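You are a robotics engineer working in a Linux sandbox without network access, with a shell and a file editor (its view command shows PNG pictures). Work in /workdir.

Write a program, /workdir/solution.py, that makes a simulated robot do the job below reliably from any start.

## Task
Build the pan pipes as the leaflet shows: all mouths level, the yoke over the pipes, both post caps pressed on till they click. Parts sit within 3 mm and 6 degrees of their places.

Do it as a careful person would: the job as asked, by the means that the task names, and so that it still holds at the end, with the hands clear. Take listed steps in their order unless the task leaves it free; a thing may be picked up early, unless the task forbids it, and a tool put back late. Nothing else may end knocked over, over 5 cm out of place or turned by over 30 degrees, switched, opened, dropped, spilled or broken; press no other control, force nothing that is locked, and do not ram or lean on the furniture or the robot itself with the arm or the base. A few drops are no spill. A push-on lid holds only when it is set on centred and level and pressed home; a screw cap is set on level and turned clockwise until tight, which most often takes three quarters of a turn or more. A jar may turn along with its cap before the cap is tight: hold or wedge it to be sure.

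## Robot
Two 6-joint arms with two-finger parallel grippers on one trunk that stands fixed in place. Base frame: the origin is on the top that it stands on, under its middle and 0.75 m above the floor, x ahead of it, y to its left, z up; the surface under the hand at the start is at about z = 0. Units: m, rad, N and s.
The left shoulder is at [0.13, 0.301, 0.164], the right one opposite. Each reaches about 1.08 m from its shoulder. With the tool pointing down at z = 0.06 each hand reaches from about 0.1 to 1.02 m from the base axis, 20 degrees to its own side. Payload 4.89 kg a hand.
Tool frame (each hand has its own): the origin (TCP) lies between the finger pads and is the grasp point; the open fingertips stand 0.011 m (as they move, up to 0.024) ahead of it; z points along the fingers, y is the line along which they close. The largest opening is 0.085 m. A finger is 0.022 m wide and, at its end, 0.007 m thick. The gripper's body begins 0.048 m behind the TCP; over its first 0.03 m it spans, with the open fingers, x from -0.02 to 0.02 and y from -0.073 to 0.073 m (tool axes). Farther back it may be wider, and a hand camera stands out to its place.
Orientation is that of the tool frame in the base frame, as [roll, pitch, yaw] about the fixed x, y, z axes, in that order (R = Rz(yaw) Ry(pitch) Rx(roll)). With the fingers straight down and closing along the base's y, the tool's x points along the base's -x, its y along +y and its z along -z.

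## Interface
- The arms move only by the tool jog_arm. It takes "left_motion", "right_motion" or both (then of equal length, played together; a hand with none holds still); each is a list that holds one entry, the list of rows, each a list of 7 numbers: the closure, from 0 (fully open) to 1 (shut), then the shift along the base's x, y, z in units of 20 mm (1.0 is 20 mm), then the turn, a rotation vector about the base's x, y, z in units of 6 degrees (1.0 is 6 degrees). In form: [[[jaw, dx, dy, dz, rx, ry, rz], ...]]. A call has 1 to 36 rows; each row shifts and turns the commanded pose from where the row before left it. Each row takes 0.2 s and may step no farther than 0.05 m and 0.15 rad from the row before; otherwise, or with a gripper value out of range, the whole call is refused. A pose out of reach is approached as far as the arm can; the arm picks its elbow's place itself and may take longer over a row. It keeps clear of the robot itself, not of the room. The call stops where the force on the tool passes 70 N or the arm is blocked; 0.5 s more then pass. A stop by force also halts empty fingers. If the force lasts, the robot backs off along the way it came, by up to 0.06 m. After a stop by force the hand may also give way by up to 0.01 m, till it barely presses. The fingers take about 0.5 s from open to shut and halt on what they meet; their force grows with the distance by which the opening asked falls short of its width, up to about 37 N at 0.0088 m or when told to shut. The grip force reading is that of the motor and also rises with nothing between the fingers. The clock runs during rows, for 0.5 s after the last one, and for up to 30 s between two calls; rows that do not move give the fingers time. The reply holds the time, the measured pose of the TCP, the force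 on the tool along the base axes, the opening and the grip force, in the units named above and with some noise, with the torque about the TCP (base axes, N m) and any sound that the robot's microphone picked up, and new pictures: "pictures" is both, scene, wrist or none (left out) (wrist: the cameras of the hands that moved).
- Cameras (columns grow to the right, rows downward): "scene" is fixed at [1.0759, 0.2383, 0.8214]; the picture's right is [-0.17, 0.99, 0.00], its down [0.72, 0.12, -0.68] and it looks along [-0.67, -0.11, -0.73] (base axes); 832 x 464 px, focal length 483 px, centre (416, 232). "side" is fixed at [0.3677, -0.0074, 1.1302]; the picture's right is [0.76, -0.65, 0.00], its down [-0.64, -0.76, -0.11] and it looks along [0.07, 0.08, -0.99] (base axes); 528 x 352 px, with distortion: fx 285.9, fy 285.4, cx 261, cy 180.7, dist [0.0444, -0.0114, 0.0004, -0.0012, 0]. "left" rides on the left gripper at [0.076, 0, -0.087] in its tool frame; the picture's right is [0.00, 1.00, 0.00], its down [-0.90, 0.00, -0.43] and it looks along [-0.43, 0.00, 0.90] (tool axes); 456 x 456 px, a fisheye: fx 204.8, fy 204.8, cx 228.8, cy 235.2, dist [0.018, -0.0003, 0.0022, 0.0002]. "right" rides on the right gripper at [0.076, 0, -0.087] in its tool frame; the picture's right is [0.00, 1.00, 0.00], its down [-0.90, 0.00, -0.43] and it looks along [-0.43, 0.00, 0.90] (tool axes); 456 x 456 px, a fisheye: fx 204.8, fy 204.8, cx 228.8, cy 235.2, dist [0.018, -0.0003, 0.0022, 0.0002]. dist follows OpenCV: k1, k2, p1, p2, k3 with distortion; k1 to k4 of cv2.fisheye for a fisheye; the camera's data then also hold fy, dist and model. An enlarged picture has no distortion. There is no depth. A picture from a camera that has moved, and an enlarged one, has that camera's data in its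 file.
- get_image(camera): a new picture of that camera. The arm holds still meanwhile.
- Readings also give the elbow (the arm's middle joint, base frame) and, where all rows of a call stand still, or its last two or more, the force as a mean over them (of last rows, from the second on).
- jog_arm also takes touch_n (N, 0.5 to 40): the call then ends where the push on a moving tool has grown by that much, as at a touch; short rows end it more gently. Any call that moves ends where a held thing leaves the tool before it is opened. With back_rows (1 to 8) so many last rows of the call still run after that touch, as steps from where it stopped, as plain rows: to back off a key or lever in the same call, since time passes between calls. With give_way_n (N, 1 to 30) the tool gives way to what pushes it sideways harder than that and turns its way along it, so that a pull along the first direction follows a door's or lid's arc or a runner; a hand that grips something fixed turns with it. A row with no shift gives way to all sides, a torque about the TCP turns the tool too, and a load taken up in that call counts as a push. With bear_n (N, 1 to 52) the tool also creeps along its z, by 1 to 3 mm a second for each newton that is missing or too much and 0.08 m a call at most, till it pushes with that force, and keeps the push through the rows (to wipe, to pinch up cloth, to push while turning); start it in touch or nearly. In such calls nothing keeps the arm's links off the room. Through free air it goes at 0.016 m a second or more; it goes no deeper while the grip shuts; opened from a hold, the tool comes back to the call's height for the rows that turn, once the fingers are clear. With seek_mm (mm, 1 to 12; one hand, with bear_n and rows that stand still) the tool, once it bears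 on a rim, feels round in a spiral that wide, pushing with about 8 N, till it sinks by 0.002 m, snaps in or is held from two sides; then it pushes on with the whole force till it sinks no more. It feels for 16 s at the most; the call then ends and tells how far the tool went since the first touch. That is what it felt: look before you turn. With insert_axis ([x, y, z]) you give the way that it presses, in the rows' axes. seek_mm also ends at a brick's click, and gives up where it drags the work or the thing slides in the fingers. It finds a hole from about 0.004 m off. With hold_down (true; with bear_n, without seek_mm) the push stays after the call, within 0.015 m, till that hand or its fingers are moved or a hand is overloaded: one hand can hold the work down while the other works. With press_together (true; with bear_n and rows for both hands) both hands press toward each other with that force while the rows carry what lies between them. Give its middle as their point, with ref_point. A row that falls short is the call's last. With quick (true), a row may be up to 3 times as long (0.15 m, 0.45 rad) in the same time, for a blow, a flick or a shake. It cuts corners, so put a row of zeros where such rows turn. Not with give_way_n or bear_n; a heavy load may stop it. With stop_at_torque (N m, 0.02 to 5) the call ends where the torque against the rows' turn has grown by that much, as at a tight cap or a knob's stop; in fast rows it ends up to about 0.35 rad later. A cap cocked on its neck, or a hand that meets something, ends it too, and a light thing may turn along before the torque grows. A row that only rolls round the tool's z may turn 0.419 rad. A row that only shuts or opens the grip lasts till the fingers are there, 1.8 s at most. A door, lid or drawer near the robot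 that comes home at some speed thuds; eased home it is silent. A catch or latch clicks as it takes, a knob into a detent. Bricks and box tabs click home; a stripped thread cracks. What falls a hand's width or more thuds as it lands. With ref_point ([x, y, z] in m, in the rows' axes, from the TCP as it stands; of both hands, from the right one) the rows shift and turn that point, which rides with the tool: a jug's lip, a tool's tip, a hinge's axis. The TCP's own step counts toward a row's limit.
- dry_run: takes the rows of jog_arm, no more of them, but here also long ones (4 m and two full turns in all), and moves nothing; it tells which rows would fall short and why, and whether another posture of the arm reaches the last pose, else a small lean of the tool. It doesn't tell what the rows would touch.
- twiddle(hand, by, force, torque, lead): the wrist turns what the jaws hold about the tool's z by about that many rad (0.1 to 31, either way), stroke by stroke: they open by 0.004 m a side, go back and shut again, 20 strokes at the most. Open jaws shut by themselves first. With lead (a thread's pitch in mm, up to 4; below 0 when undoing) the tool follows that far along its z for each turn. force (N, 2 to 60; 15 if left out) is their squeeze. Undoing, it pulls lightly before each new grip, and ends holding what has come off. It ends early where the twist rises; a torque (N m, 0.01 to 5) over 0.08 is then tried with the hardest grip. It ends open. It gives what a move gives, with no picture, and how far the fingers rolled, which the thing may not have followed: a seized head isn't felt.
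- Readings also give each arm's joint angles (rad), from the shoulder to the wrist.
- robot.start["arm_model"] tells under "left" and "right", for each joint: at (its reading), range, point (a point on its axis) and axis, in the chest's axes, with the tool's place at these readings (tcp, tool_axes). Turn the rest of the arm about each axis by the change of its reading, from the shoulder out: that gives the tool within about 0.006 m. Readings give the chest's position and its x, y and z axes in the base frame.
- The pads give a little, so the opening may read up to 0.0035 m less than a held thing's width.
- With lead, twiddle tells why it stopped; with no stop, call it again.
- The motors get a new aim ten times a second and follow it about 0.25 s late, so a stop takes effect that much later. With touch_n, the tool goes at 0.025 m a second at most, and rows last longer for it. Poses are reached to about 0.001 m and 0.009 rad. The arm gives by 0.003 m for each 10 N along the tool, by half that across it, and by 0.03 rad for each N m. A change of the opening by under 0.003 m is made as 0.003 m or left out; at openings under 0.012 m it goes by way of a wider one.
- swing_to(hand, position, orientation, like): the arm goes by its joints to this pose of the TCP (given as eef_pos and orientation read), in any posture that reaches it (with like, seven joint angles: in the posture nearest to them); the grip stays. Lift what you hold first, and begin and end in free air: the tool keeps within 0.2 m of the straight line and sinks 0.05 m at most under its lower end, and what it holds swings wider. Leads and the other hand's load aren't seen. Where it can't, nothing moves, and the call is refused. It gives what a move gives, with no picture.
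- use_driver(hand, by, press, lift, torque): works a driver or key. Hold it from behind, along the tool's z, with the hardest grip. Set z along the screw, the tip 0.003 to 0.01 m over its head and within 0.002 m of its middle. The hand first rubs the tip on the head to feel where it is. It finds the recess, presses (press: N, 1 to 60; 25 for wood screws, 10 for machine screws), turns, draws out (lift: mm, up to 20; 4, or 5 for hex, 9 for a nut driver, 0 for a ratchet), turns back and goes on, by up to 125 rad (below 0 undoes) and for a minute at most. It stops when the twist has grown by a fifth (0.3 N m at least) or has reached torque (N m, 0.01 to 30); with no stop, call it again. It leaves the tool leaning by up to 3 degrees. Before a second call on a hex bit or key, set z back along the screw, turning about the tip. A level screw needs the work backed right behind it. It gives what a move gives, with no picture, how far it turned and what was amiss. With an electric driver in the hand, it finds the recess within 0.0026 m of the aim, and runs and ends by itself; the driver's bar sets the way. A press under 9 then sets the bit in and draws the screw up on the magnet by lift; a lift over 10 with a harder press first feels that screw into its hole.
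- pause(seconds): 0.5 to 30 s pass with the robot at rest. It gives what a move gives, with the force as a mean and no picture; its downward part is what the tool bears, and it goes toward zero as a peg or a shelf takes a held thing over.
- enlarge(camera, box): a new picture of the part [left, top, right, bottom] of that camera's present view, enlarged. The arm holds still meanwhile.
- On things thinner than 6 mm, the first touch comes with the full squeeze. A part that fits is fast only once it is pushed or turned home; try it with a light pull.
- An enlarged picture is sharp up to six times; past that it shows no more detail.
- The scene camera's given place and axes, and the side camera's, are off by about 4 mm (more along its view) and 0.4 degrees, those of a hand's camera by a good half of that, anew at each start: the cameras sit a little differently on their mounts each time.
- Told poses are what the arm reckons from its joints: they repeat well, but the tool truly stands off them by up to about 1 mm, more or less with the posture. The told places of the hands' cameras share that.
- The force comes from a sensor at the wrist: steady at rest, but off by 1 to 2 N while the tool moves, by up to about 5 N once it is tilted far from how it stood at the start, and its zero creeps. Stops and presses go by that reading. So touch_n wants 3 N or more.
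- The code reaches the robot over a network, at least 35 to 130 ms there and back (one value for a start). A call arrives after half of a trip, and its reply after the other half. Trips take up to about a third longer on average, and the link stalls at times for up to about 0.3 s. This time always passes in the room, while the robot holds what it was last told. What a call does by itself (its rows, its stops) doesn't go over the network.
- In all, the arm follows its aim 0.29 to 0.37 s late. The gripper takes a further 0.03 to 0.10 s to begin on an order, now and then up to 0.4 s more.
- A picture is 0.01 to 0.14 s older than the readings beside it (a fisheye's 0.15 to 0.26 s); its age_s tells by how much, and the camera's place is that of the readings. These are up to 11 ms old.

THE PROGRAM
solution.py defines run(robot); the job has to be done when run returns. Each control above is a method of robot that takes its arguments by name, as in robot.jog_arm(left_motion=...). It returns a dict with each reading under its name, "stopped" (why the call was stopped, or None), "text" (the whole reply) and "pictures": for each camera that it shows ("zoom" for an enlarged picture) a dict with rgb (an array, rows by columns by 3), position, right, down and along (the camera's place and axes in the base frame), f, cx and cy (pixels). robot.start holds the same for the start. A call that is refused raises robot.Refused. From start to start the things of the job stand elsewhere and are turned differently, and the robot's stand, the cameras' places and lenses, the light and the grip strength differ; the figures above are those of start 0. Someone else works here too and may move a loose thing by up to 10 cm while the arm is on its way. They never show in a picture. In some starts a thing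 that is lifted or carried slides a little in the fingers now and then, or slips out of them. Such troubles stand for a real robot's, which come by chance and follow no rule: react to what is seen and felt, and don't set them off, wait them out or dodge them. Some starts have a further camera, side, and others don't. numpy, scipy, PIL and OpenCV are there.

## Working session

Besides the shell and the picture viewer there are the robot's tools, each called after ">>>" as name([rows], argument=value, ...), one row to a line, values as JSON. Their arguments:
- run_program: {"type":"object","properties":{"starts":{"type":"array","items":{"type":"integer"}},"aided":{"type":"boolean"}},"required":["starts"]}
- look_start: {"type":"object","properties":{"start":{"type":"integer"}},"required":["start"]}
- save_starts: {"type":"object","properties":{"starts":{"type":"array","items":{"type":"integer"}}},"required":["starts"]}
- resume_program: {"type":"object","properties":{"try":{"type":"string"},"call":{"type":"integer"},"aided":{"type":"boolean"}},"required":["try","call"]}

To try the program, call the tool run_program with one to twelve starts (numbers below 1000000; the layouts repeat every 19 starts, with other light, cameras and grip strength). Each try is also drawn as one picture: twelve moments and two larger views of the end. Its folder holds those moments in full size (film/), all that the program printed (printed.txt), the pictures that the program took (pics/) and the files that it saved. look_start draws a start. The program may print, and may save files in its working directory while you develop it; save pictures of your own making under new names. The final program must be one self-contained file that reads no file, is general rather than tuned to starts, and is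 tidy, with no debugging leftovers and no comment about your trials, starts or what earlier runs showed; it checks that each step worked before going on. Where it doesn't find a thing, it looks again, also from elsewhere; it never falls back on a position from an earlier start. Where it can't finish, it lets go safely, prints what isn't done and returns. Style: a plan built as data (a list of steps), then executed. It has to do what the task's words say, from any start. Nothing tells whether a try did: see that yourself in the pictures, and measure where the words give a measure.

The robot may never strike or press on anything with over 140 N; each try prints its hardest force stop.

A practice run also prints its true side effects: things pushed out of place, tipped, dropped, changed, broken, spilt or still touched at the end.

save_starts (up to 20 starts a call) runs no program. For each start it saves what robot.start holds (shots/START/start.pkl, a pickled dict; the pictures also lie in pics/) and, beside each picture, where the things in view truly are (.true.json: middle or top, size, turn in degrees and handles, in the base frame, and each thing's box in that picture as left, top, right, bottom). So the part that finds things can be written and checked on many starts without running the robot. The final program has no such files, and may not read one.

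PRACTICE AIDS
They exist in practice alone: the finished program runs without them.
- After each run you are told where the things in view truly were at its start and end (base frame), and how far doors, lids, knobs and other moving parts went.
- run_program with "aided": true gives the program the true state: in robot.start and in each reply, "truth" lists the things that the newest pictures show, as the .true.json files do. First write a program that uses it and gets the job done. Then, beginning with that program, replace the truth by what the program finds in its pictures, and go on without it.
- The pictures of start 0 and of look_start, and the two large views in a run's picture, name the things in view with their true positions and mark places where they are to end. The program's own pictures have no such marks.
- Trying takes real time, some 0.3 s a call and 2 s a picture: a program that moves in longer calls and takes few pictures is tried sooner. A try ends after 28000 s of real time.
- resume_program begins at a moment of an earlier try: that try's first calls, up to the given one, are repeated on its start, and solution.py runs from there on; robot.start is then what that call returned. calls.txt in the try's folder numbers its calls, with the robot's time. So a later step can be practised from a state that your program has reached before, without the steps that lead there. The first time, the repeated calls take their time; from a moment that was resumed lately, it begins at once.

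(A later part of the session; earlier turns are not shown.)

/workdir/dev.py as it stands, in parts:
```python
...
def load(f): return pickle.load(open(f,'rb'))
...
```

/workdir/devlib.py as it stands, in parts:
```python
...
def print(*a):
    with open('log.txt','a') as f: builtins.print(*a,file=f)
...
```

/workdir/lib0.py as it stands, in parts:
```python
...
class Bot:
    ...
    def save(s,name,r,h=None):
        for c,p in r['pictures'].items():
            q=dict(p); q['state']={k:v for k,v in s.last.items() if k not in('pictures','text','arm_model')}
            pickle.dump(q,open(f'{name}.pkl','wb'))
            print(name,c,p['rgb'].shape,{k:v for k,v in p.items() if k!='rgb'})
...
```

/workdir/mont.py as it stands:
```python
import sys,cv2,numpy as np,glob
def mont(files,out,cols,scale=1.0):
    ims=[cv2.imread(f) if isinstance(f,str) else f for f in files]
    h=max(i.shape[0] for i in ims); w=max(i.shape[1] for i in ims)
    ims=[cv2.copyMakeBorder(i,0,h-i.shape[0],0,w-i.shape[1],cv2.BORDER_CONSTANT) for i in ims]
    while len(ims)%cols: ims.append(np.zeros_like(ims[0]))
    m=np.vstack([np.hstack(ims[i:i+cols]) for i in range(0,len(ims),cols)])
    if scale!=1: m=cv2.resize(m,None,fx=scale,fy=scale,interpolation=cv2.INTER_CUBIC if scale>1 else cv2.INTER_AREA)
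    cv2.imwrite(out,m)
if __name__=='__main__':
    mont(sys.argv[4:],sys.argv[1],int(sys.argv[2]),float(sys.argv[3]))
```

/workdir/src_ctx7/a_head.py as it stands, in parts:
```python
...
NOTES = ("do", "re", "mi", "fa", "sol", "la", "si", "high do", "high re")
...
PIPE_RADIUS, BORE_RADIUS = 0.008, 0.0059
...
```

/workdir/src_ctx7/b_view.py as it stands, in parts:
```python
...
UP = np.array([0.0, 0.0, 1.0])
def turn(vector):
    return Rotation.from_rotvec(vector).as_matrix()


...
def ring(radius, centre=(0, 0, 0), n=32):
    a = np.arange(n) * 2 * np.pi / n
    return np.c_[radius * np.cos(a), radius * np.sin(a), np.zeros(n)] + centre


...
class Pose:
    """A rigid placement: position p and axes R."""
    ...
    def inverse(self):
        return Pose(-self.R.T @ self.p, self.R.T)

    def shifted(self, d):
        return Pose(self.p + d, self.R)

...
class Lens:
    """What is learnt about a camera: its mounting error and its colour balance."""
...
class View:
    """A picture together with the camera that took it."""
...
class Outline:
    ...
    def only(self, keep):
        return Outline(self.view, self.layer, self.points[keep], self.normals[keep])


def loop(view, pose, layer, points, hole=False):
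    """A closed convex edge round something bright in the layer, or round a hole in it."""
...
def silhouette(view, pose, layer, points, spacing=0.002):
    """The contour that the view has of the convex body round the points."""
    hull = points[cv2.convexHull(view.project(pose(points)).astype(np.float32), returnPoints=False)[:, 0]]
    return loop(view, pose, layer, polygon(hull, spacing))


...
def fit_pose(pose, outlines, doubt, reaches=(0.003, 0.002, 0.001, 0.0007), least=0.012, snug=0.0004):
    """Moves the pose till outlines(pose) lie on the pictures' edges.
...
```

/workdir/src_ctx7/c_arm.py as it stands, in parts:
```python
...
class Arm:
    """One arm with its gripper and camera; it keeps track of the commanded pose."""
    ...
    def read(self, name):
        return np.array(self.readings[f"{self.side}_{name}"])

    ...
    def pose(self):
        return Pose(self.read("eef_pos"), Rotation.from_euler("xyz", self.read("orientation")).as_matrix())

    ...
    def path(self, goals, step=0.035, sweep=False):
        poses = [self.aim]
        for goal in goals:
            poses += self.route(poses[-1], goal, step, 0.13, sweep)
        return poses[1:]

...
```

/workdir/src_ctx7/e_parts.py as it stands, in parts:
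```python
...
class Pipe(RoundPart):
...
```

```bash
cd /workdir && cat src/c_arm.py && cat dev.py showheld.py summ.sh dev/t2.py build.sh && ls runs | tail -12
```

```text
# ---------------------------------------------------------------- arms

class Trouble(Exception):
    """A step did not work out."""


def tool_axes(heading, tilt=0.0):
    """Fingers down, the camera on the heading's side; a tilt swings the fingers toward that side."""
    return turn(UP * heading) @ np.diag([1.0, -1.0, -1.0]) @ turn([0, tilt, 0])


def heading_of(axes):
    return np.arctan2(axes[0, 1], -axes[1, 1]) % (2 * np.pi)


def tilt_of(axes):
    return np.arctan2(axes[2, 0], -axes[2, 2])


def clipped(v, most):
    return v * min(1.0, most / max(np.linalg.norm(v), 1e-12))


class Arm:
    """One arm with its gripper and camera; it keeps track of the commanded pose."""

    MOUNT = Pose(CAMERA_PLACE, turn([0, -CAMERA_PITCH, 0]) @ turn(UP * np.pi / 2))
    JOINTS = [0, 1, 3, 4, 5, 6]

    def __init__(self, robot, side, readings):
        self.robot, self.side, self.readings = robot, side, readings
        self.lens = Lens()
        self.fisheye = robot.start["pictures"][side]
        self.aim, self.jaw, self.holding, self.clicks = self.pose, 0.0, False, 0
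        model = robot.start["arm_model"][side]
        chest = Pose(readings["chest position"], np.array(readings["chest axes"]).T)
        self.rest = np.array(model["at"])[self.JOINTS]
        self.limits = np.array(model["range"])[self.JOINTS]
        self.points = chest(np.array(model["point"])[self.JOINTS])
        self.axes = unit(np.array(model["axis"])[self.JOINTS] @ chest.R.T)
        self.tool = chest * Pose(model["tcp"], Rotation.from_matrix(np.array(model["tool_axes"]).T).as_matrix())
        self.base = self.points[0] * [1, 1, 0]

    # -- readings

    def read(self, name):
        return np.array(self.readings[f"{self.side}_{name}"])

    @property
    def pose(self):
        return Pose(self.read("eef_pos"), Rotation.from_euler("xyz", self.read("orientation")).as_matrix())

    @property
    def width(self):
        return float(self.read("grip_width"))

    # -- kinematics

    def chain(self, angles):
        """The tool's pose, and a point and the axis of each joint."""
        moved, points, axes = Pose(), [], []
        for point, axis, angle in zip(self.points, self.axes, angles - self.rest):
            points.append(moved(point))
            axes.append(moved.R @ axis)
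            spin = turn(axis * angle)
            moved = moved * Pose(point - spin @ point, spin)
        return moved * self.tool, np.array(points), np.array(axes)

    def solve(self, goal):
        """Joint angles for the pose in the present posture, or None where there are none."""
        angles = self.rest.copy()
        for waypoint in self.route(self.tool, goal, 0.1, 0.4, sweep=True) + [goal] * 6:
            tool, points, axes = self.chain(angles)
            miss = np.r_[waypoint.p - tool.p, turn_of(waypoint.R @ tool.R.T)]
            slope = np.r_[np.cross(axes, tool.p - points).T, axes.T]
            angles += clipped(np.linalg.solve(slope.T @ slope + 1e-5 * np.eye(6), slope.T @ miss), 0.9)
        inside = (angles > self.limits[:, 0] + 0.1) & (angles < self.limits[:, 1] - 0.1)
        return angles if np.linalg.norm(miss) < 1e-3 and inside.all() and angles[2] > 0.3 else None

    def links(self, angles):
        """Points along the middle of the forearm and the wrist."""
        joints = self.chain(angles)[1][2:]
        return np.vstack([np.linspace(a, b, 12) for a, b in zip(joints, joints[1:])])

    def route(self, start, goal, step, swing, sweep=False):
        """Evenly spaced poses up to the goal: on a straight line, or sweeping round the arm's base."""
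        headings = heading_of(start.R), heading_of(goal.R)
        leans = [turn(-UP * h) @ pose.R for h, pose in zip(headings, (start, goal))]
        lean = turn_of(leans[1] @ leans[0].T)
        a, b = (complex(*(pose.p - self.base)[:2]) for pose in (start, goal))
        arc = np.angle(b / a)
        length = np.linalg.norm(goal.p - start.p)
        if sweep:
            length = np.linalg.norm([arc * max(abs(a), abs(b)), abs(b) - abs(a), goal.p[2] - start.p[2]])
        angle = np.hypot(headings[1] - headings[0], np.linalg.norm(lean))
        count = int(max(1, np.ceil(length / step), np.ceil(angle / swing)))
        poses = []
        for t in np.arange(1, count + 1) / count:
            p = start.p + t * (goal.p - start.p)
            if sweep:
                c = (abs(a) + t * (abs(b) - abs(a))) * np.exp(1j * (np.angle(a) + t * arc))
                p[:2] = self.base[:2] + [c.real, c.imag]
            poses.append(Pose(p, turn(UP * (headings[0] + t * (headings[1] - headings[0]))) @ turn(t * lean) @ leans[0]))
        return poses

    def rows(self, poses):
        return [[float(v) for v in (self.jaw, *((b.p - a.p) / 0.02), *(turn_of(b.R @ a.R.T) / np.radians(6)))]
                for a, b in zip([self.aim] + poses, poses)]

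    # -- motion

    def follow(self, poses, **options):
        """Runs through the poses, one a row; returns the last reply."""
        for first in range(0, len(poses), 36):
            part = poses[first:first + 36]
            reply = self.robot.jog_arm(**{f"{self.side}_motion": [self.rows(part)]}, **options)
            self.readings.update(reply)
            self.clicks += any(sound in str(reply.get("heard")) for sound in ("snap", "click"))
            if reply.get("heard"): print("   HEARD", reply["heard"], reply["time"], self.pose.p * 1000)  # dev
            if reply["stopped"]: print("   STOP", reply["time"], self.pose.p * 1000, (self.pose.p - poses[-1].p) * 1000, self.read("contact_force"), self.read("wrist_torque") * 100)  # dev
            now = self.pose
            if reply["stopped"] or "bear_n" in options:
                nearest = min(part, key=lambda q: np.linalg.norm(q.p - now.p) + np.linalg.norm(turn_of(q.R @ now.R.T)))
                self.aim = Pose(now.p, nearest.R)
            else:
                self.aim = part[-1]
            # The arm rests within a small band round its command; what lies beyond is the command's own drift.
            self.aim = Pose(now.p + clipped(self.aim.p - now.p, 0.0012),
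                            turn(clipped(turn_of(self.aim.R @ now.R.T), 0.008)) @ now.R)
            if self.holding and self.width < 0.010:
                self.holding = False
                print("   SLIP", reply["time"], self.pose.p * 1000, reply["stopped"])  # dev
                raise Trouble("the part slipped out of the fingers")
            if reply["stopped"]:
                break
        return reply

    def path(self, goals, step=0.035, sweep=False):
        poses = [self.aim]
        for goal in goals:
            poses += self.route(poses[-1], goal, step, 0.13, sweep)
        return poses[1:]

    def move(self, *goals, step=0.035, sweep=False, **options):
        """Moves through free air and comes to rest."""
        for _ in range(3):
            reply = self.follow(self.path(goals, step, sweep) + [goals[-1]] * 4, **options)
            if reply["stopped"]:
                break
            if np.linalg.norm(self.pose.p - goals[-1].p) < 0.002:
                return
            print("   again", (self.pose.p - goals[-1].p) * 1000)  # dev
            goals = goals[-1:]
        raise Trouble(f"the {self.side} hand fell short: {reply['stopped'] or 'out of reach'}")

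    def rise(self, height):
        """Lifts the hand to the height: straight up, or slanting off the base where the arm is in its own way."""
        top, outward = self.aim.shifted(UP * max(height - self.aim.p[2], 0)), unit((self.aim.p - self.base) * [1, 1, 0])
        goals = [top.shifted(outward * distance) for distance in (0, 0.02, 0.04, 0.06)]
        self.move(next((goal for goal in goals if not self.objection(goal)), top))

    def travel(self, goal, height):
        """Rises to the height, sweeps over to the goal and comes down on it."""
        self.move(*self.arch(goal, height), sweep=True)

    def arch(self, goal, height):
        return [Pose([*pose.p[:2], max(height, pose.p[2])], pose.R) for pose in (self.aim, goal)] + [goal]

    def set_opening(self, width):
        self.jaw = float(np.clip(1 - width / OPENING, 0, 1))
        self.holding = self.holding and width == 0
        self.follow([self.aim] * 3)

    def objection(self, *goals):
        """Why the arm could not go through the goals from here, or None."""
        poses = [self.aim]
        for goal in goals:
            poses += self.route(poses[-1], goal, 0.15, 0.6, True)
        reply = self.robot.dry_run(**{f"{self.side}_motion": [self.rows(poses[1:])]})
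        return reply.get(f"{self.side} hand would fall short")

    # -- camera

    def look(self):
        return View(self.robot.get_image(camera=self.side)["pictures"][self.side], self.lens)

    def zoom(self, points, margin=0.008):
        """An enlarged picture that holds the points."""
        camera = self.pose * self.MOUNT
        whole = View({**self.fisheye, "position": camera.p, "right": camera.R[:, 0],
                      "down": camera.R[:, 1], "along": camera.R[:, 2]}, self.lens)
        u = whole.project((np.atleast_2d(points)[:, None] + ring(margin, n=8)).reshape(-1, 3))
        low = np.clip(np.floor(u.min(0)), 0, whole.size - 16)
        high = np.clip(np.ceil(u.max(0)), low + 16, whole.size)
        reply = self.robot.enlarge(camera=self.side, box=[int(v) for v in (*low, *high)])
        return View(reply["pictures"]["zoom"], self.lens)

    def camera_over(self, point, height, heading):
        """The tool pose that puts the camera straight over the point, the TCP at the height."""
        axes = tool_axes(heading)
        return Pose([*(np.array(point)[:2] - (axes @ CAMERA_PLACE)[:2]), height], axes)


import itertools, pickle, glob, json, sys
import cv2, numpy as np
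from scipy import ndimage
from scipy.optimize import least_squares, linear_sum_assignment
from scipy.spatial import cKDTree
from scipy.spatial.transform import Rotation
from mont import mont
np.set_printoptions(suppress=True,precision=2,linewidth=160)
def load(f): return pickle.load(open(f,'rb'))
for _f in sorted(glob.glob('/workdir/src/*.py')): exec(compile(open(_f).read(),_f,'exec'))
def draw(view,pose,outs,scale=2,im=None):
    if im is None: im=cv2.resize(view.picture['rgb'][:,:,::-1].copy(),None,fx=scale,fy=scale,interpolation=cv2.INTER_CUBIC)
    for o in outs:
        if o.view is view:
            for u in (view.project(pose(o.points))+0.5)*scale-0.5:
                if abs(u).max()<5000: cv2.circle(im,tuple(int(v) for v in np.round(u)),1 if scale>1 else 0,(0,255,0),-1)
    return im
Y0={0:.06,2:.26}
for s in (3,4,11,18):Y0[s]=.11
for s in (5,6,8,10,13,14,16):Y0[s]=.16
for s in (1,7,9,12,15,17):Y0[s]=.31
def pic(f):
    d=json.load(open(f.replace('.png','.json'))); d['rgb']=cv2.imread(f)[:,:,::-1].copy(); return d
def keep(*a): pass
def state(d,n):
    class U(pickle.Unpickler):
        def persistent_load(s,k): return None if k=='robot' else globals()[k]
    job=Job.__new__(Job); job.__dict__.update(U(open(f'/workdir/runs/{d}/state{n}.pkl','rb')).load()); return job
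exec(open('/workdir/dev.py').read())
d=sys.argv[1]; ims=[]
for n in sys.argv[2:]:
    pics,p,R,err,gain,name=load(f'{d}/held{n}.pkl'); L=Lens(); L.error=err; L.gain=gain; pose=Pose(p,R)
    views=[View(x,L) for x in pics.values()]
    class A:
        it=iter(views); pose=Pose((0,0,0),views[0].told.R@Arm.MOUNT.R.T)
        def zoom(s,*a,**k): return next(s.it)
    part=Yoke() if name=='yoke' else Cap(1) if 'cap' in name else Pipe(NOTES.index(name[:-5]))
    outs=part.look_in_hand(A(),pose)(pose)
    for v in views: ims.append(cv2.resize(draw(v,pose,outs,2),(600,600),interpolation=cv2.INTER_AREA))
while len(ims)%3: ims.append(ims[0]*0)
cv2.imwrite('v/t.png',np.vstack([np.hstack(ims[i:i+3]) for i in range(0,len(ims),3)]))
#!/bin/bash
# summ.sh runs/NNN_* : troubles and outliers
for d in "$@"; do echo "== $d"; python3 - "$d" <<'PY'
import sys,re
L=open(sys.argv[1]+'/log.txt').read().split('\n')
step=''
for l in L:
    if l.startswith('STEP'): step=l.split()[1]
    show=any(k in l for k in ('Trying','GAVE','DONE','Trace','Error','SLIP','thud','set down','stir','Letting'))
    nums=[float(x) for x in re.findall(r'-?\d+\.?\d*(?:e-?\d+)?',l)]
    if l.startswith(' held'):
        v=nums[1:]
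        if max(map(abs,v[6:9]))>2.5 or v[9]<0.72: show=True
    if l.startswith('  frame') and (max(map(abs,nums[:2]))>1 or nums[3]<0.55): show=True
    if l.startswith(' grasp') and nums[1]>0: show=True; l=l[:60]
    if l.startswith(' after') and nums[3]>2.5: show=True
    if l.startswith('frame') and nums[-1]<0.7: show=True
    if show: print(step,l[:170])
PY
done
RESUME = None
def run(robot):
    import traceback
    job=Job.__new__(Job); first=0
    class P(pickle.Pickler):
        def persistent_id(s,o):
            if o is robot: return 'robot'
            if isinstance(o,type) and o.__name__ in globals() and globals()[o.__name__] is o and o.__module__==Job.__module__: return o.__name__
        def reducer_override(s,o):
            if type(o).__module__==Job.__module__ and not isinstance(o,type): return (object.__new__,(type(o),),o.__dict__)
            return NotImplemented
    class U(pickle.Unpickler):
        def persistent_load(s,k): return robot if k=='robot' else globals()[k]
    if RESUME:
        first=RESUME[1]; job.__dict__.update(U(open(f'/workdir/runs/{RESUME[0]}/state{first}.pkl','rb')).load())
    else: job.__init__(robot)
    try:
        for n,step in list(enumerate(PLAN))[first:]:
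            try:
                P(open(f'state{n}.pkl','wb')).dump(dict(job.__dict__))
            except Exception as e: print('nostate',repr(e))
            print("STEP",n,step[0],job.arms[0].readings['time'])
            if not perform(job,*step):
                print("GAVE UP"); job.let_go(); return
        print("DONE", job.arms[0].readings['time'])
    except Exception:
        print(traceback.format_exc())
#!/bin/bash
# build.sh            -> final, dev lines stripped
# build.sh dev/x.py   -> dev build with logging and the override
if [ -n "$1" ]; then cat /workdir/src/*.py /workdir/devlib.py "$1" > /workdir/solution.py
else cat /workdir/src/*.py | grep -v '# dev$' > /workdir/solution.py; fi
python3 -m py_compile /workdir/solution.py
033_start68
033_start69
034_start70
034_start71
034_start72
034_start73
034_start74
034_start75
034_start76
034_start77
034_start78
034_start88
```

```bash
cd /workdir && ./summ.sh runs/034_* | cut -c1-175 | head -90; grep -n "held\|after" runs/034_start76/log.txt | sed -n 10,45p | cut -c1-150
```

```text
== runs/034_start70
12  grasp post cap 165 30 1.18 9.0 32.0
12  set down [384.7 509.4  24. ] [  0.  165.1  30. ] 0.06731838883346532
14  grasp post cap 180 30 1.37 9.0 32.0
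14  set down [185.3 149.1  24. ] [  0.  179.8  30. ] 0.24651143782777374
14  stir [360.4  54.2 179.1] None [ 0.2 -0.2 -0.1]
16 DONE 591.1
== runs/034_start71
3  after [361.  220.9  46.5] 5.5 None [0.  0.5 1. ]
4  after [361.3 200.9  64.3] 7.4 None [-0.1  0.   0.4]
5  after [360.6 180.2  70.9] 6.7 None [-0.2  0.6  0.7]
6  after [360.5 160.2  85.4] 7.7 None [0.  0.7 0.9]
7  after [360.6 139.4  97.3] 7.8 None [-0.3  0.5  1.6]
8  after [360.8 118.2 110.5] 10.3 None [-0.4  0.6  1.3]
9  after [360.6  97.9 114.3] 9.2 None [-0.4  0.8  1.2]
10  after [360.7  78.  121.9] 7.9 None [-0.3  0.2  1.4]
12  stir [360.4 265.9 182.6] None [-0.5  0.3  1.8]
14  stir [360.4  52.6 185.9] None [-1.1 -1.   3.7]
14  stir [360.1  53.8 186. ] None [0.  0.4 1.5]
14  stir [359.4  51.2 185.9] None [-2.7 -0.6  4.4]
14  stir [360.9  53.4 184.1] None [-0.8  1.1  1.4]
16 DONE 591.4
== runs/034_start72
11  grasp yoke 90 22 1.06 9.0 46.0
11   frame [-1.1 -0.4  0. ] 0.86
11  held 20 [ 2.5 -0.3  3. ] [-0.   6.6 -3.2] [ 2.5 -0.3  3. ] 0.77 0.0319 0 0
12  grasp post cap 135 15 1.12 9.0 32.0
12  set down [466.3 158.1  24. ] [ 0.  90.  15.2] 0.0977450157329322
12  stir [360.9 414.8 180.2] None [-0.9 -1.7  0.5]
14 Trying to put on the second cap: the post cap is not where it was.
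16 DONE 617.3
== runs/034_start73
12  stir [359.7 265.9 178.6] None [-0.4 -1.1  3.2]
14  grasp post cap 225 22 1.26 9.0 32.0
14  set down [464.7 289.5  24. ] [  0.  270.   22.1] 0.06680270965650278
16 DONE 539.3
== runs/034_start74
10  after [360.  227.7 118.1] 4.1 None [0.  0.3 0.9]
11  grasp yoke 90 22 1.06 9.0 46.0
12 Trying to put on the first cap: the left hand fell short: out of reach.
12 Trying to put on the first cap: the post cap is not where it was.
12  grasp post cap 210 15 0.94 9.0 32.0
12  set down [224.  659.9  24. ] [  0.  210.3  14.9] 0.06650926987997324
14  stir [360.4 203.9 181.6] None [ 0.5  1.4 -0.1]
16 DONE 695.7
== runs/034_start75
5  after [359.9 130.5  67.5] 3.3 None [-0.2  0.1  5.7]
5  after [360.1 130.5  67.5] 3.3 None [-0.1 -0.6  2.9]
6  after [359.3 110.   80.5] 2.9 None [-0.1 -0.8  5.3]
6  after [359.3 110.2  80.5] 2.9 None [0.2 0.1 3. ]
12  grasp post cap 150 30 1.18 9.0 32.0
12  set down [384.1 460.8  24. ] [  0.  149.9  30.1] 0.06660281102739771
16 DONE 570.6
== runs/034_start76
5  after [359.5  80.   67.2] 3.0 None [-0.1 -2.2  2.2]
5  after [359.7  80.2  67.2] 3.0 None [-0.7 -0.1  5.4]
6  held 10 [ 0.3 -2.5  3. ] [21.   1.6 -0. ] [0.1 0.  3. ] 0.94 0.0155 0 0
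6  after [359.9  59.2  80.8] 3.2 None [ 0.1 -0.8  2.9]
6  after [359.8  59.3  80.7] 3.1 None [-0.4 -0.3  5.5]
7  held 12 [ 0.2 -1.7  3.5] [19.   2.3 -0. ] [-0.1  0.3  3.5] 0.91 0.0153 0 0
7  after [359.   39.5 107.3] 17.8 None [-0.1 -2.1  1. ]
7  after [359.6  39.3 110.2] 20.7 None [-0.2 -2.7  3. ]
7  after [359.3  40.4 110.3] 20.7 None [-0.1 -1.5  3.4]
7 Trying to set in the la pipe: the la pipe did not go in.
7  after [359.5  39.5 109.9] 20.3 None [ 0.  -2.6  3.3]
7  after [359.8  38.  108.7] 19.1 None [-0.4 -2.1  1.3]
7  after [359.6  39.4 109.9] 20.4 None [-0.2 -3.2  3.3]
7 Trying to set in the la pipe: the la pipe did not go in.
7 Trying to set in the la pipe: the left hand fell short: out of reach.
7 Trying to set in the la pipe: the left hand fell short: out of reach.
7  held 23 [-0.3  1.  -2.7] [-0.2 -0.2 -0. ] [-0.2  1.  -2.7] 0.76 0.0153 0 0
7  after [359.8  39.9 110.9] 21.3 None [-0.5 -2.6  5.5]
7 Trying to set in the la pipe: the left hand fell short: out of reach.
7 GAVE UP
7  set down [463.8  50.  116.4] [  0.  270.   -1.1] 0.25430763104256804
== runs/034_start77
11  grasp yoke 90 22 1.06 9.0 46.0
11  stir [360.6 309.4 171. ] None [-1.5  1.6  0.6]
12  grasp post cap 98 15 1.02 9.0 32.0
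12  set down [465.4 160.4  24. ] [ 0.  90.  14.9] 0.06651241455715565
12  stir [360.3 415.8 179. ] None [-0.1 -1.2 -0.3]
14  grasp post cap 75 45 1.67 9.0 32.0
14  set down [225.4 140.1  24. ] [ 0.  74.9 44.8] 0.18500844886393314
14  stir [360.4 203.7 182.9] None [-0.2  3.9  1.7]
16 DONE 592.6
== runs/034_start78
4  held 6 [-0.1 -2.2  3.8] [12.5 -1.2  0. ] [ 0.1 -0.5  3.8] 0.91 0.0151 0 0
4  after [360.7 300.4  60.3] 3.4 None [ 1.1 -0.9  2.8]
4  after [360.5 300.5  60.3] 3.4 None [0.4 0.1 3.4]
5  after [360.1 280.4  68.4] 4.2 None [-0.1  0.2  0.6]
62: after [360.  100.2  59.4] 2.4 None [ 0.  -0.3  2.7]
69: held 7 [-0.5 -0.9  0.5] [ 5.6  3.8 -0. ] [-1.  -0.2  0.5] 0.83 0.0155 0 0
70: held 8 [-0.1 -1.3  2.3] [ 8.9  0.4 -0. ] [-0.2 -0.1  2.3] 0.87 0.0155 0 0
73: after [359.5  80.   67.2] 3.0 None [-0.1 -2.2  2.2]
74: after [359.7  80.2  67.2] 3.0 None [-0.7 -0.1  5.4]
81: held 9 [-0.4  0.2  0.9] [-8.9  3.7 -0. ] [-0.9 -0.9  0.9] 0.8 0.0155 0 0
82: held 10 [ 0.3 -2.5  3. ] [21.   1.6 -0. ] [0.1 0.  3. ] 0.94 0.0155 0 0
85: after [359.9  59.2  80.8] 3.2 None [ 0.1 -0.8  2.9]
86: after [359.8  59.3  80.7] 3.1 None [-0.4 -0.3  5.5]
94: held 11 [ 0.1 -0.5  0.3] [-1.8  2.5 -0. ] [-0.1 -0.7  0.3] 0.81 0.0155 0 0
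95: held 12 [ 0.2 -1.7  3.5] [19.   2.3 -0. ] [-0.1  0.3  3.5] 0.91 0.0153 0 0
98: after [359.   39.5 107.3] 17.8 None [-0.1 -2.1  1. ]
99: held 13 [-0.2 -0.7  0.5] [-9.4  0.9  0. ] [-0.3 -1.7  0.5] 0.9 0.0153 0 0
103: after [359.6  39.3 110.2] 20.7 None [-0.2 -2.7  3. ]
104: held 14 [ 0.1 -0.1  0.5] [ 0.9 -1.   0. ] [ 0.2 -0.   0.5] 0.91 0.0153 0 0
108: after [359.3  40.4 110.3] 20.7 None [-0.1 -1.5  3.4]
112: held 15 [ 0.1  1.  -1.2] [-22.1   1.4   0. ] [-0.  -1.4 -1.2] 0.77 0.0153 0 0
113: held 16 [ 0.1  0.  -0.1] [ 0.2 -2.1  0. ] [ 0.3  0.1 -0.1] 0.92 0.0153 0 0
116: after [359.5  39.5 109.9] 20.3 None [ 0.  -2.6  3.3]
117: held 17 [ 0.1 -0.4  0.2] [-0.4  0.1  0. ] [ 0.1 -0.4  0.2] 0.88 0.0153 0 0
121: after [359.8  38.  108.7] 19.1 None [-0.4 -2.1  1.3]
122: held 18 [0.1 0.6 0.1] [-4.1  1.3 -0. ] [-0.1  0.1  0.1] 0.9 0.0153 0 0
125: after [359.6  39.4 109.9] 20.4 None [-0.2 -3.2  3.3]
129: held 19 [ 0.3 -2.3 -1.3] [13.4  3.9  0. ] [-0.1 -0.8 -1.2] 0.81 0.0153 0 0
130: held 20 [-0.3  0.7 -0.4] [-5.4 -1.1  0. ] [-0.2  0.2 -0.4] 0.91 0.0153 0 0
139: held 21 [ 0.2  0.9 -0.9] [-7.1  0.3 -0. ] [ 0.2  0.2 -0.9] 0.76 0.0153 0 0
140: held 22 [ 0.2 -0.8  0.5] [ 5.7  0.3 -0. ] [ 0.1 -0.2  0.5] 0.91 0.0153 0 0
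149: held 23 [-0.3  1.  -2.7] [-0.2 -0.2 -0. ] [-0.2  1.  -2.7] 0.76 0.0153 0 0
150: held 24 [-0.1 -0.3  0.3] [ 1.5 -1.9 -0. ] [ 0.1 -0.1  0.3] 0.88 0.0153 0 0
154: after [359.8  39.9 110.9] 21.3 None [-0.5 -2.6  5.5]
155: held 25 [0.1 0.3 0.3] [-11.3  -0.6   0. ] [ 0.2 -0.9  0.3] 0.86 0.0153 0 0
```

```bash
cd /workdir && python3 showheld.py runs/034_start76 11 12 && cp v/t.png /tmp/a1.png && python3 showheld.py runs/034_start78 17 18 && cp v/t.png /tmp/a2.png
```

```text
(no output)
```

View /tmp/a1.png

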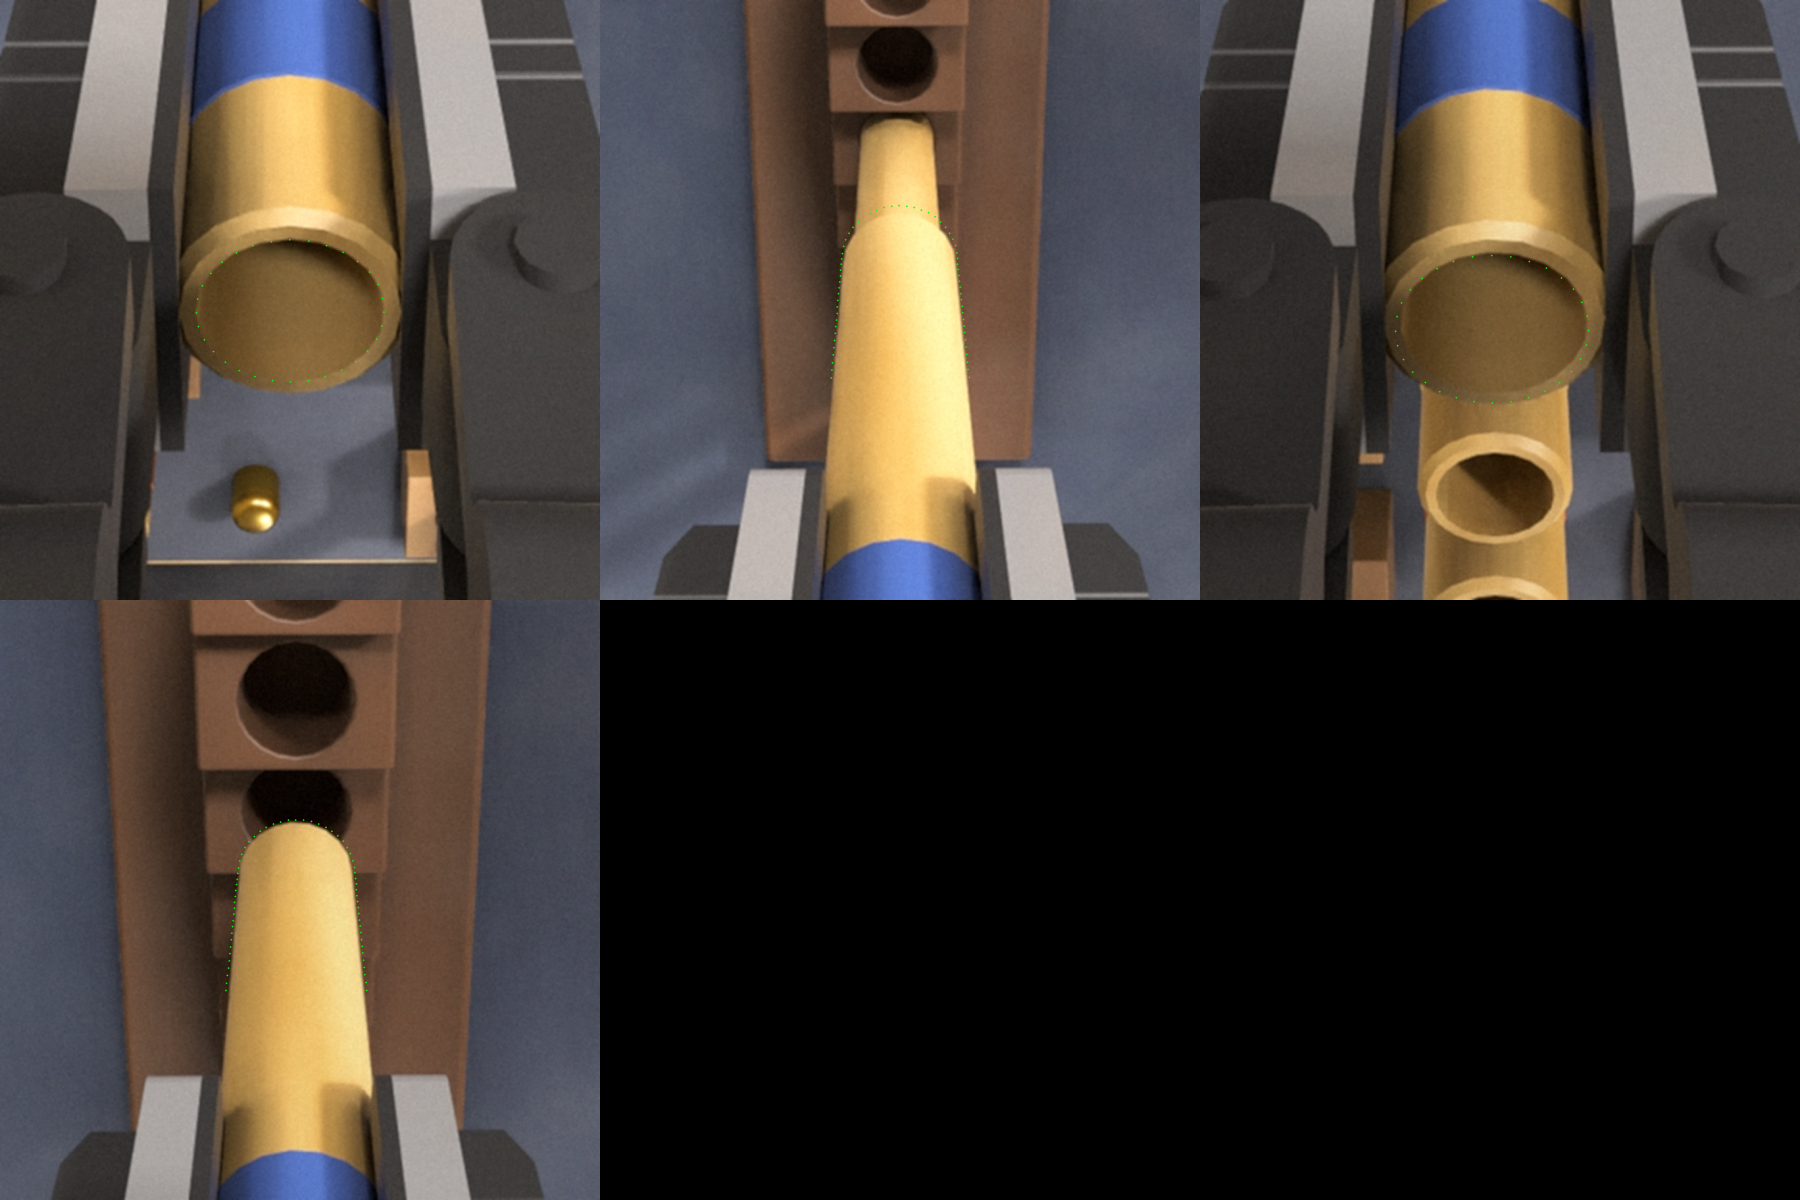

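```bash
cd /workdir && cat > heldset.py <<'EOF'
exec(open('/workdir/dev.py').read())
import re
def cases():
    out=[]
    for d in sorted(glob.glob('runs/03[34]_*')):
        L=open(d+'/log.txt').read().split('\n'); cur=None
        for l in L:
            nums=[float(x) for x in re.findall(r'-?\d+\.?\d*(?:e-?\d+)?',l)]
            if l.startswith(' width'): cur=dict(d=d,held=[],after=[]); out.append(cur)
            if l.startswith(' held'): cur['held'].append((int(nums[0]),np.array(nums[1:7])/1000))
            if l.startswith(' after'): cur['after'].append((len(cur['held']),nums[3]))
    return [c for c in out if c['after']]
def replay(c,part_of,fit):
    res=[]; grip=None
    for n,ch in c['held'][:2]:
        pics,p,R,err,gain,name=load(f"{c['d']}/held{n}.pkl"); L=Lens(); L.error=err; L.gain=gain; old=Pose(p,R)
        views=[View(x,L) for x in pics.values()]
        tool=views[0].told*Arm.MOUNT.inverse()
        if grip is None: grip=first=tool.inverse()*old*Pose(ch[:3],turn(ch[3:])).inverse()
        class A:
            it=iter(views); pose=tool
            def zoom(s,*a,**k): return next(s.it)
        part=Pipe(NOTES.index(name[:-5]))
        new,share=fit(part,A(),grip)
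        grip=tool.inverse()*new
        e=tool*first
        res.append(dict(n=n,share=share,top=(new.p-e.p)*1000,foot=(new(part.foot)-e(part.foot))*1000,oldtop=(old.p-e.p)*1000,oldfoot=(old(part.foot)-e(part.foot))*1000))
    return res
def make(doubt,near,layer="light"):
    def fit(part,arm,grip):
        expected=arm.pose*grip
        top,bottom=arm.zoom(),arm.zoom()
        def outlines(pose):
            side = silhouette(bottom, pose, part.LAYER, part.shape)
            m=loop(top,pose,layer,ring(BORE_RADIUS),hole=True)
            m=m.only((m.points@pose.R.T)@arm.pose.R[:,0]>near)
            return [m, side.only(side.points[:, 2] < 0.04 - part.height)]
        best=(0,expected)
        for sink, swing in itertools.product(part.SINKS, part.SWINGS):
            start = arm.pose * Pose(R=turn([0, swing, 0])) * grip
            fitted, share = fit_pose(start.shifted(-UP * sink), outlines, doubt, (0.005, 0.003, 0.002, 0.001, 0.0007))
            if share > best[0] + 0.03: best = share, fitted
            if share > 0.72: break
        return best[1],best[0]
    return fit
if __name__=='__main__':
    C=cases(); print(len(C))
    for label,f in [('old',make([.003,.003,.003,.03,.03,0],-1)),('tight',make([.0003,.0003,.003,.03,.03,0],-1)),('near',make([.003,.003,.003,.03,.03,0],-0.002)),('tight+near',make([.0003,.0003,.003,.03,.03,0],-0.002))]:
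        rows=[]
        for c in C:
            r=replay(c,None,f)
            a=[v for k,v in c['after'] if k==2]
            zerr=(a[-1]+r[1]['top'][2]-r[1]['oldtop'][2]) if a and a[-1]<5 else np.nan
            rows.append([*r[0]['top'],*r[1]['top'],*r[0]['foot'][:2],*r[1]['foot'][:2],zerr,r[0]['share'],r[1]['share']])
        rows=np.array(rows); np.save(f'/tmp/h_{label}.npy',rows)
        print(label,'top1 top2 foot1 foot2 zerr shares')
        for nm,g in (('mean',np.nanmean),('std',np.nanstd),('min',np.nanmin),('max',np.nanmax)): print(' ',nm,g(rows,0))
EOF
time python3 heldset.py
```

```text
177
old top1 top2 foot1 foot2 zerr shares
  mean [-0.14 -0.12  0.16 -0.1  -0.74  0.83 -0.25 -0.32 -0.25 -0.34  0.65  0.85  0.94]
  std [0.36 0.61 0.67 0.36 0.81 0.97 0.45 0.52 0.44 0.5  0.88 0.06 0.05]
  min [-1.3  -1.5  -3.3  -1.27 -3.31 -2.21 -1.59 -1.92 -1.64 -2.08 -1.15  0.65  0.8 ]
  max [0.9  1.6  1.46 0.86 0.65 4.03 0.95 1.18 0.95 0.88 3.61 1.   1.  ]
tight top1 top2 foot1 foot2 zerr shares
  mean [-0.13 -0.03  0.07 -0.14 -0.1   0.15 -0.25 -0.33 -0.26 -0.12  0.01  0.85  0.95]
  std [0.32 0.09 0.4  0.35 0.14 0.39 0.45 0.46 0.44 0.35 0.37 0.05 0.05]
  min [-1.13 -0.23 -3.21 -1.26 -0.42 -3.01 -1.62 -1.61 -1.64 -1.27 -1.    0.68  0.8 ]
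  max [0.83 0.19 1.09 0.86 0.22 1.25 0.96 0.89 0.95 0.82 1.79 1.   1.  ]
near top1 top2 foot1 foot2 zerr shares
  mean [-0.14 -0.04  0.04 -0.11 -0.93  1.04 -0.25 -0.32 -0.25 -0.41  0.88  0.85  0.96]
  std [0.35 0.94 1.05 0.35 0.89 1.02 0.45 0.6  0.44 0.5  1.   0.06 0.04]
  min [-1.3  -1.79 -3.94 -1.28 -3.02 -3.17 -1.61 -1.98 -1.64 -1.96 -3.26  0.68  0.82]
  max [0.89 2.51 1.94 0.85 2.26 3.2  0.95 1.26 0.95 0.97 3.09 1.   1.  ]
tight+near top1 top2 foot1 foot2 zerr shares
  mean [-0.13 -0.01  0.01 -0.14 -0.09  0.12 -0.25 -0.36 -0.26 -0.11 -0.02  0.85  0.96]
  std [0.3  0.07 0.43 0.34 0.11 0.44 0.46 0.5  0.44 0.33 0.42 0.06 0.04]
  min [-1.   -0.15 -3.32 -1.25 -0.31 -3.24 -1.75 -1.66 -1.64 -1.21 -1.42  0.69  0.81]
  max [0.74 0.17 1.1  0.84 0.25 1.25 0.97 0.89 0.95 0.78 1.56 1.   1.  ]
real	0m40.733s
user	0m39.320s
sys	0m1.020s
```

```bash
cd /workdir && python3 - <<'EOF'
import glob,re
for d in sorted(glob.glob('runs/0[23]*')):
    try: L=open(d+'/log.txt').read().split('\n')
    except: continue
    for i,l in enumerate(L):
        if l.startswith('STEP'): step=l.split()[1]
        if l.startswith(' after'):
            nums=[float(x) for x in re.findall(r'-?\d+\.?\d*(?:e-?\d+)?',l)]
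            if nums[3]>11: print(d[5:],step,l[:80])
EOF
python3 - <<'EOF'
import numpy as np
r=np.load('/tmp/h_tight.npy')
import sys; sys.path.insert(0,'/workdir')
np.set_printoptions(suppress=True,precision=1,linewidth=160)
for i in np.where((abs(r[:,10])>0.9)|(abs(r[:,8:10]).max(1)>1.1))[0]: print(i,r[i])
EOF
```

```text
028_start3 10  after [359.2  29.6 132.2] 18.2 None [ 0.9 -0.8  4.4]
028_start3 10  after [359.5  29.5 132.4] 18.4 None [-0.3 -1.2  5.2]
031_start11 4  after [360.2 151.6  78.8] 21.8 None [ 0.1 -0.1  3.3]
034_start76 7  after [359.   39.5 107.3] 17.8 None [-0.1 -2.1  1. ]
034_start76 7  after [359.6  39.3 110.2] 20.7 None [-0.2 -2.7  3. ]
034_start76 7  after [359.3  40.4 110.3] 20.7 None [-0.1 -1.5  3.4]
034_start76 7  after [359.5  39.5 109.9] 20.3 None [ 0.  -2.6  3.3]
034_start76 7  after [359.8  38.  108.7] 19.1 None [-0.4 -2.1  1.3]
034_start76 7  after [359.6  39.4 109.9] 20.4 None [-0.2 -3.2  3.3]
034_start76 7  after [359.8  39.9 110.9] 21.3 None [-0.5 -2.6  5.5]
034_start78 8  after [360.2 218.3 118.8] 18.6 None [-0.1  0.4  0.4]
034_start78 8  after [360.  219.5 113.4] 13.2 None [-0.4  0.1  0.9]
034_start78 9  after [359.9 198.1 119.2] 14.2 None [0.1 0.  1. ]
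034_start78 10  after [360.7 178.  134.4] 20.4 None [ 0.2 -1.5  2.8]
034_start78 10  after [359.9 177.9 134.9] 20.9 None [0.1 0.6 2.5]
034_start78 10  after [360.5 178.7 135.9] 21.9 None [0.4 0.  5.5]
034_start78 10  after [360.  177.8 130.5] 16.5 None [0.8 0.3 0.1]
034_start78 10  after [359.8 177.5 133.3] 19.3 None [ 0.3 -0.6  3.7]
034_start78 10  after [360.2 177.8 133.8] 19.8 None [-0.5 -2.3  6.1]
034_start78 10  after [360.5 177.9 134.7] 20.7 None [ 0.6 -0.5  3.5]
18 [ 0.1  0.  -3.2  0.2 -0.1 -3.   0.1 -0.9 -0.1 -0.9  1.8  0.9  1. ]
27 [ 0.8  0.2 -0.   0.9  0.2  0.1  0.5  0.   0.6 -0.  -1.   1.   1. ]
70 [-0.8 -0.1  0.3 -1.  -0.2  0.4 -1.6 -0.1 -1.5 -0.2  0.1  0.7  0.8]
71 [-0.6 -0.1 -0.2 -0.7 -0.3 -0.1 -1.2 -0.4 -1.2 -0.4  0.3  0.7  0.8]
76 [0.  0.1 0.9 0.  0.1 0.8 0.  0.1 0.  0.3 1.2 0.9 1. ]
109 [-0.5 -0.   0.1 -0.5 -0.1  0.3 -1.6 -1.  -1.6 -0.9  0.5  0.9  1. ]
111 [-0.  -0.1 -0.  -0.  -0.2  0.1 -0.2 -1.4 -0.2 -1.3 -0.2  0.9  0.9]
```

```bash
cd /workdir && awk '/STEP 12/,/STEP 13/' runs/034_start74/log.txt | cut -c1-170 | head -40; echo; awk '/STEP 11/,/STEP 16/' runs/034_start71/log.txt | cut -c1-150
```

```text
STEP 12 put on the first cap 415.5
 grasp post cap 128 0 0.75 9.0 32.0
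  cap [321. 488.  24.] 0.84 0.81
 grasp post cap 135 0 1.01 9.0 32.0
  cap [321.2 488.1  24. ] 0.91 0.89
   again [0.7 1.2 1.6]
   again [0.2 0.9 1.8]
   again [0.5 1.1 1.6]
Trying to put on the first cap: the left hand fell short: out of reach.
   again [-0.4 -1.5 -2.6]
find frame [359.8 310.2   0. ] -89.8723859306325 0.13482806
frame [360.  310.3   0. ] -89.81721252483085 0.78
caps [(0.3, array([320.4, 490.1,  24. ])), (0.22, array([481.5, -31.5,  24. ])), (0.09, array([391. , 192.3,  37. ])), (0.08, array([160.5, 429.8,  24. ])), (0.08, array(
glints [array([320., 489.,  24.]), array([481.2, -34.1,  24. ]), array([390.5, 193.7,  37. ]), array([159.5, 430.9,  24. ]), array([391. , 238.3,  37. ])]
  attitude [320.4 488.3  17.1] 0.0 0.3 [75. 57. 44. 38. 32. 33. 35. 38. 33. 33. 31. 25. 27. 38. 44. 33. 33. 34. 32. 39. 41. 37. 33. 35. 34. 45.]
 grasp post cap 128 0 0.61 9.0 32.0
  cap [319.2 505.8  24.6] 0.36 0.39
Trying to put on the first cap: the post cap is not where it was.
find frame [359.8 313.2   0. ] -89.8723859306325 0.13402268
frame [360.  310.4   0. ] -89.95322368634056 0.78
caps [(0.29, array([268.4, 468. ,  24. ])), (0.2, array([481.5, -31.5,  24. ])), (0.1, array([371. , 190.2,  37. ])), (0.08, array([409.2, 120.3,  24. ])), (0.08, array([
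glints [array([268.8, 467.4,  24. ]), array([482. , -34.3,  24. ]), array([370.5, 194. ,  37. ]), array([412.7, 113.4,  24. ]), array([190.9, 707. ,  24. ])]
  attitude [268.6 466.8  16.9] 0.0 0.3 [74. 56. 36. 36. 31. 31. 29. 34. 32. 36. 31. 30. 25. 32. 35. 30. 34. 31. 31. 31. 35. 38. 30. 30. 31. 38.]
 grasp post cap 210 15 0.94 9.0 32.0
  cap [269.  467.   24.4] 1.0 0.98
  cap [269.  467.   24.4] 1.0 1.0
 width 0.0161 35.9 [-1.2 -0.6  1.5]
 set down [224.  659.9  24. ] [  0.  210.3  14.9] 0.06650926987997324
   STOP 572.2 [224.6 661.   36.9] [-0.2  0.1  5.4] [-1.1 -0.2  1.5] [  8. -23.   2.]
 down [-0.2  0.1  0.4] [-1.1 -0.2  1.5]
  attitude [223.1 660.   17.2] 0.0 0.3 [76. 60. 47. 41. 31. 31. 33. 38. 41. 33. 33. 33. 29. 35. 41. 35. 29. 33. 30. 41. 42. 37. 30. 31. 34. 34.]
 grasp post cap 142 0 0.16 9.0 32.0
  cap [223.4 660.3  24.7] 1.0 1.0
  cap [223.2 660.3  24.7] 1.0 1.0
 width 0.0157 35.7 [0.5 0.3 0.5]
 held 21 [ 0.1  0.2 -1. ] [0. 0. 0.] [ 0.1  0.2 -1. ] 1.0 0.0157 0 0
  frame [-0.1  0.2  0. ] 0.81
 miss [0.  0.4 0. ]
   STOP 608.2 [359.9 416.2 191.2] [ 0.  -0.3  1.5] [ 0.5 -0.7  1.5] [12. 10.  2.]
 lower [359.8 416.3 178.9] stopped in row 4 (le [ 0.5 -0.7  1.5] [12. 10.  2.]

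STEP 11 lay the yoke over the pipes 439.8
 grasp yoke 270 0 0.18 9.0 46.0
  yoke [215.8 159.9  28. ] -89.9774499711287 0.6452938237785941 0.85
  yoke [215.8 160.3  28.3] -89.96896269489008 0.2804954946199087 0.88
 width 0.0316 29.9 [-0.5  0.5  1.8]
 held 19 [ 0.4 -0.4 -0.2] [-0.  -0.7 -1. ] [ 0.4 -0.4 -0.2] 0.93 0.0316 0 0
  frame [-0.2 -0.2  0. ] 0.97
 held 20 [ 0.2  0.3 -0.3] [-0.  -1.9  0.2] [ 0.2  0.3 -0.3] 0.85 0.0316 0 0
 miss [ 0.2 -0.2  0. ]
 lower [361.3 159.8 162.2] None [-0.4  0.6  3.2] [-25.  -7.   1.]
  yoke [360.9 160.1 161.8] -89.89182661057859 0.2777545829838076 0.67
STEP 12 put on the first cap 466.3
 grasp post cap 90 0 0.25 9.0 32.0
  cap [ 220.8 -222.    24. ] 1.0 1.0
  cap [ 220.9 -222.1   24. ] 0.99 1.0
 width 0.016 29.5 [-0.4  0.7  1.6]
 held 21 [-0.   0.1 -1.2] [0. 0. 0.] [-0.   0.1 -1.2] 1.0 0.0156 0 0
  frame [-0.3  0.3  0. ] 0.8
 miss [ 0.2 -0.4  0. ]
   STOP 490.4 [360.7 266.3 196.9] [ 0.2 -0.   7.3] [-0.2  0.3  1.8] [-8. -5.  1.]
 lower [360.5 266.  184.6] stopped in row 4 (le [-0.2  0.3  1.8] [-8. -5.  1.]
 stir [360.4 265.9 182.6] None [-0.5  0.3  1.8]
   STOP 495.1 [360.5 266.2 190. ] [-0.1  0.   0.7] [-0.4  0.4  2.2] [-10.  -6.   1.]
 lower [360.3 265.9 177.7] stopped in row 2 (le [-0.4  0.4  2.2] [-10.  -6.   1.]
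 seated [ 0.2 -0.2 -0.4] [-0.9  0.   7.3]
   again [-1.   0.3 -3. ]
  cap [360.8 265.8 178. ] 0.83 0.89
STEP 13 press the first cap till it clicks 502.6
 press 10 [ 0.5 -0.2  1.6] [-1.4  0.6  9.8]
   HEARD snap 511.2 [361.  265.9 202.5]
 press 25 [ 0.6 -0.2  0.5] [-5.4  1.5 25.3]
   again [-0.5  0.1 -9.1]
  cap [360.8 265.8 178. ] 0.86 0.92
STEP 14 put on the second cap 516.0
 grasp post cap 270 0 0.32 9.0 32.0
  cap [331.7 557.   24. ] 0.98 1.0
  cap [331.5 557.2  24. ] 1.0 1.0
 width 0.0156 30.4 [-0.4  0.4  1.4]
 held 22 [ 0.7 -0.3 -1.1] [0. 0. 0.] [ 0.7 -0.3 -1.1] 1.0 0.0152 0 0
  frame [ 0.5 -0.2  0. ] 0.84
 miss [-0.6 -0.7  0. ]
 miss [-0.3  0.3  0. ]
   STOP 542.0 [360.2  53.9 197.8] [0.3 0.8 8.2] [0.1 0.9 1.6] [-11.  -7.   1.]
 lower [360.6  53.9 185.8] stopped in row 3 (le [0.1 0.9 1.6] [-11.  -7.   1.]
 stir [360.4  52.6 185.9] None [-1.1 -1.   3.7]
   STOP 546.3 [360.   52.7 197.9] [0.  0.1 8.9] [-0.4  0.5  1.9] [-12.  -6.   0.]
 lower [360.4  52.7 185.9] stopped in row 2 (le [-0.4  0.5  1.9] [-12.  -6.   0.]
 stir [360.1  53.8 186. ] None [0.  0.4 1.5]
   STOP 550.5 [359.8  53.9 197.8] [0.1 0.1 8.8] [0.1 0.8 1.6] [ -7. -10.   0.]
 lower [360.2  53.9 185.8] stopped in row 2 (le [0.1 0.8 1.6] [ -7. -10.   0.]
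 stir [359.4  51.2 185.9] None [-2.7 -0.6  4.4]
   STOP 554.9 [359.  52. 198.] [-0.1  0.8  9. ] [-0.4  0.1  2.1] [-15.  -1.   0.]
 lower [359.4  52.  186. ] stopped in row 2 (le [-0.4  0.1  2.1] [-15.  -1.   0.]
 held 23 [-0.2 -0.1 -0.6] [0. 0. 0.] [-0.2 -0.1 -0.6] 1.0 0.0152 0 0
  frame [-0.  -0.5  0. ] 0.83
 miss [-0.4 -0.3  0. ]
   STOP 561.7 [361.1  53.6 197.1] [0.4 0.2 8.2] [-0.7  0.6  2.1] [-13.  -5.   1.]
 lower [361.3  53.6 185.5] stopped in row 3 (le [-0.7  0.6  2.1] [-13.  -5.   1.]
 stir [360.9  53.4 184.1] None [-0.8  1.1  1.4]
   STOP 566.4 [360.6  53.7 190.8] [-0.1  0.3  2.2] [-0.7  0.3  2.5] [ -4. -10.   1.]
 lower [360.8  53.7 179.2] stopped in row 3 (le [-0.7  0.3  2.5] [ -4. -10.   1.]
 seated [0.3 0.2 0.9] [-1.3  1.5  7. ]
   again [ 0.3 -0.2 -2.5]
  cap [361.1  54.  178. ] 0.89 0.86
STEP 15 press the second cap till it clicks 573.9
 press 10 [-0.4  0.2  1.6] [-1.8  1.1  9.4]
   HEARD snap 582.5 [360.5  53.7 202.7]
 press 25 [-0.3  0.3  0.7] [-4.6  3.5 24.6]
   again [-0.4  0.5 -9.9]
  cap [361.1  53.7 178. ] 0.95 0.92
STEP 16 lift the hand clear 587.3
```

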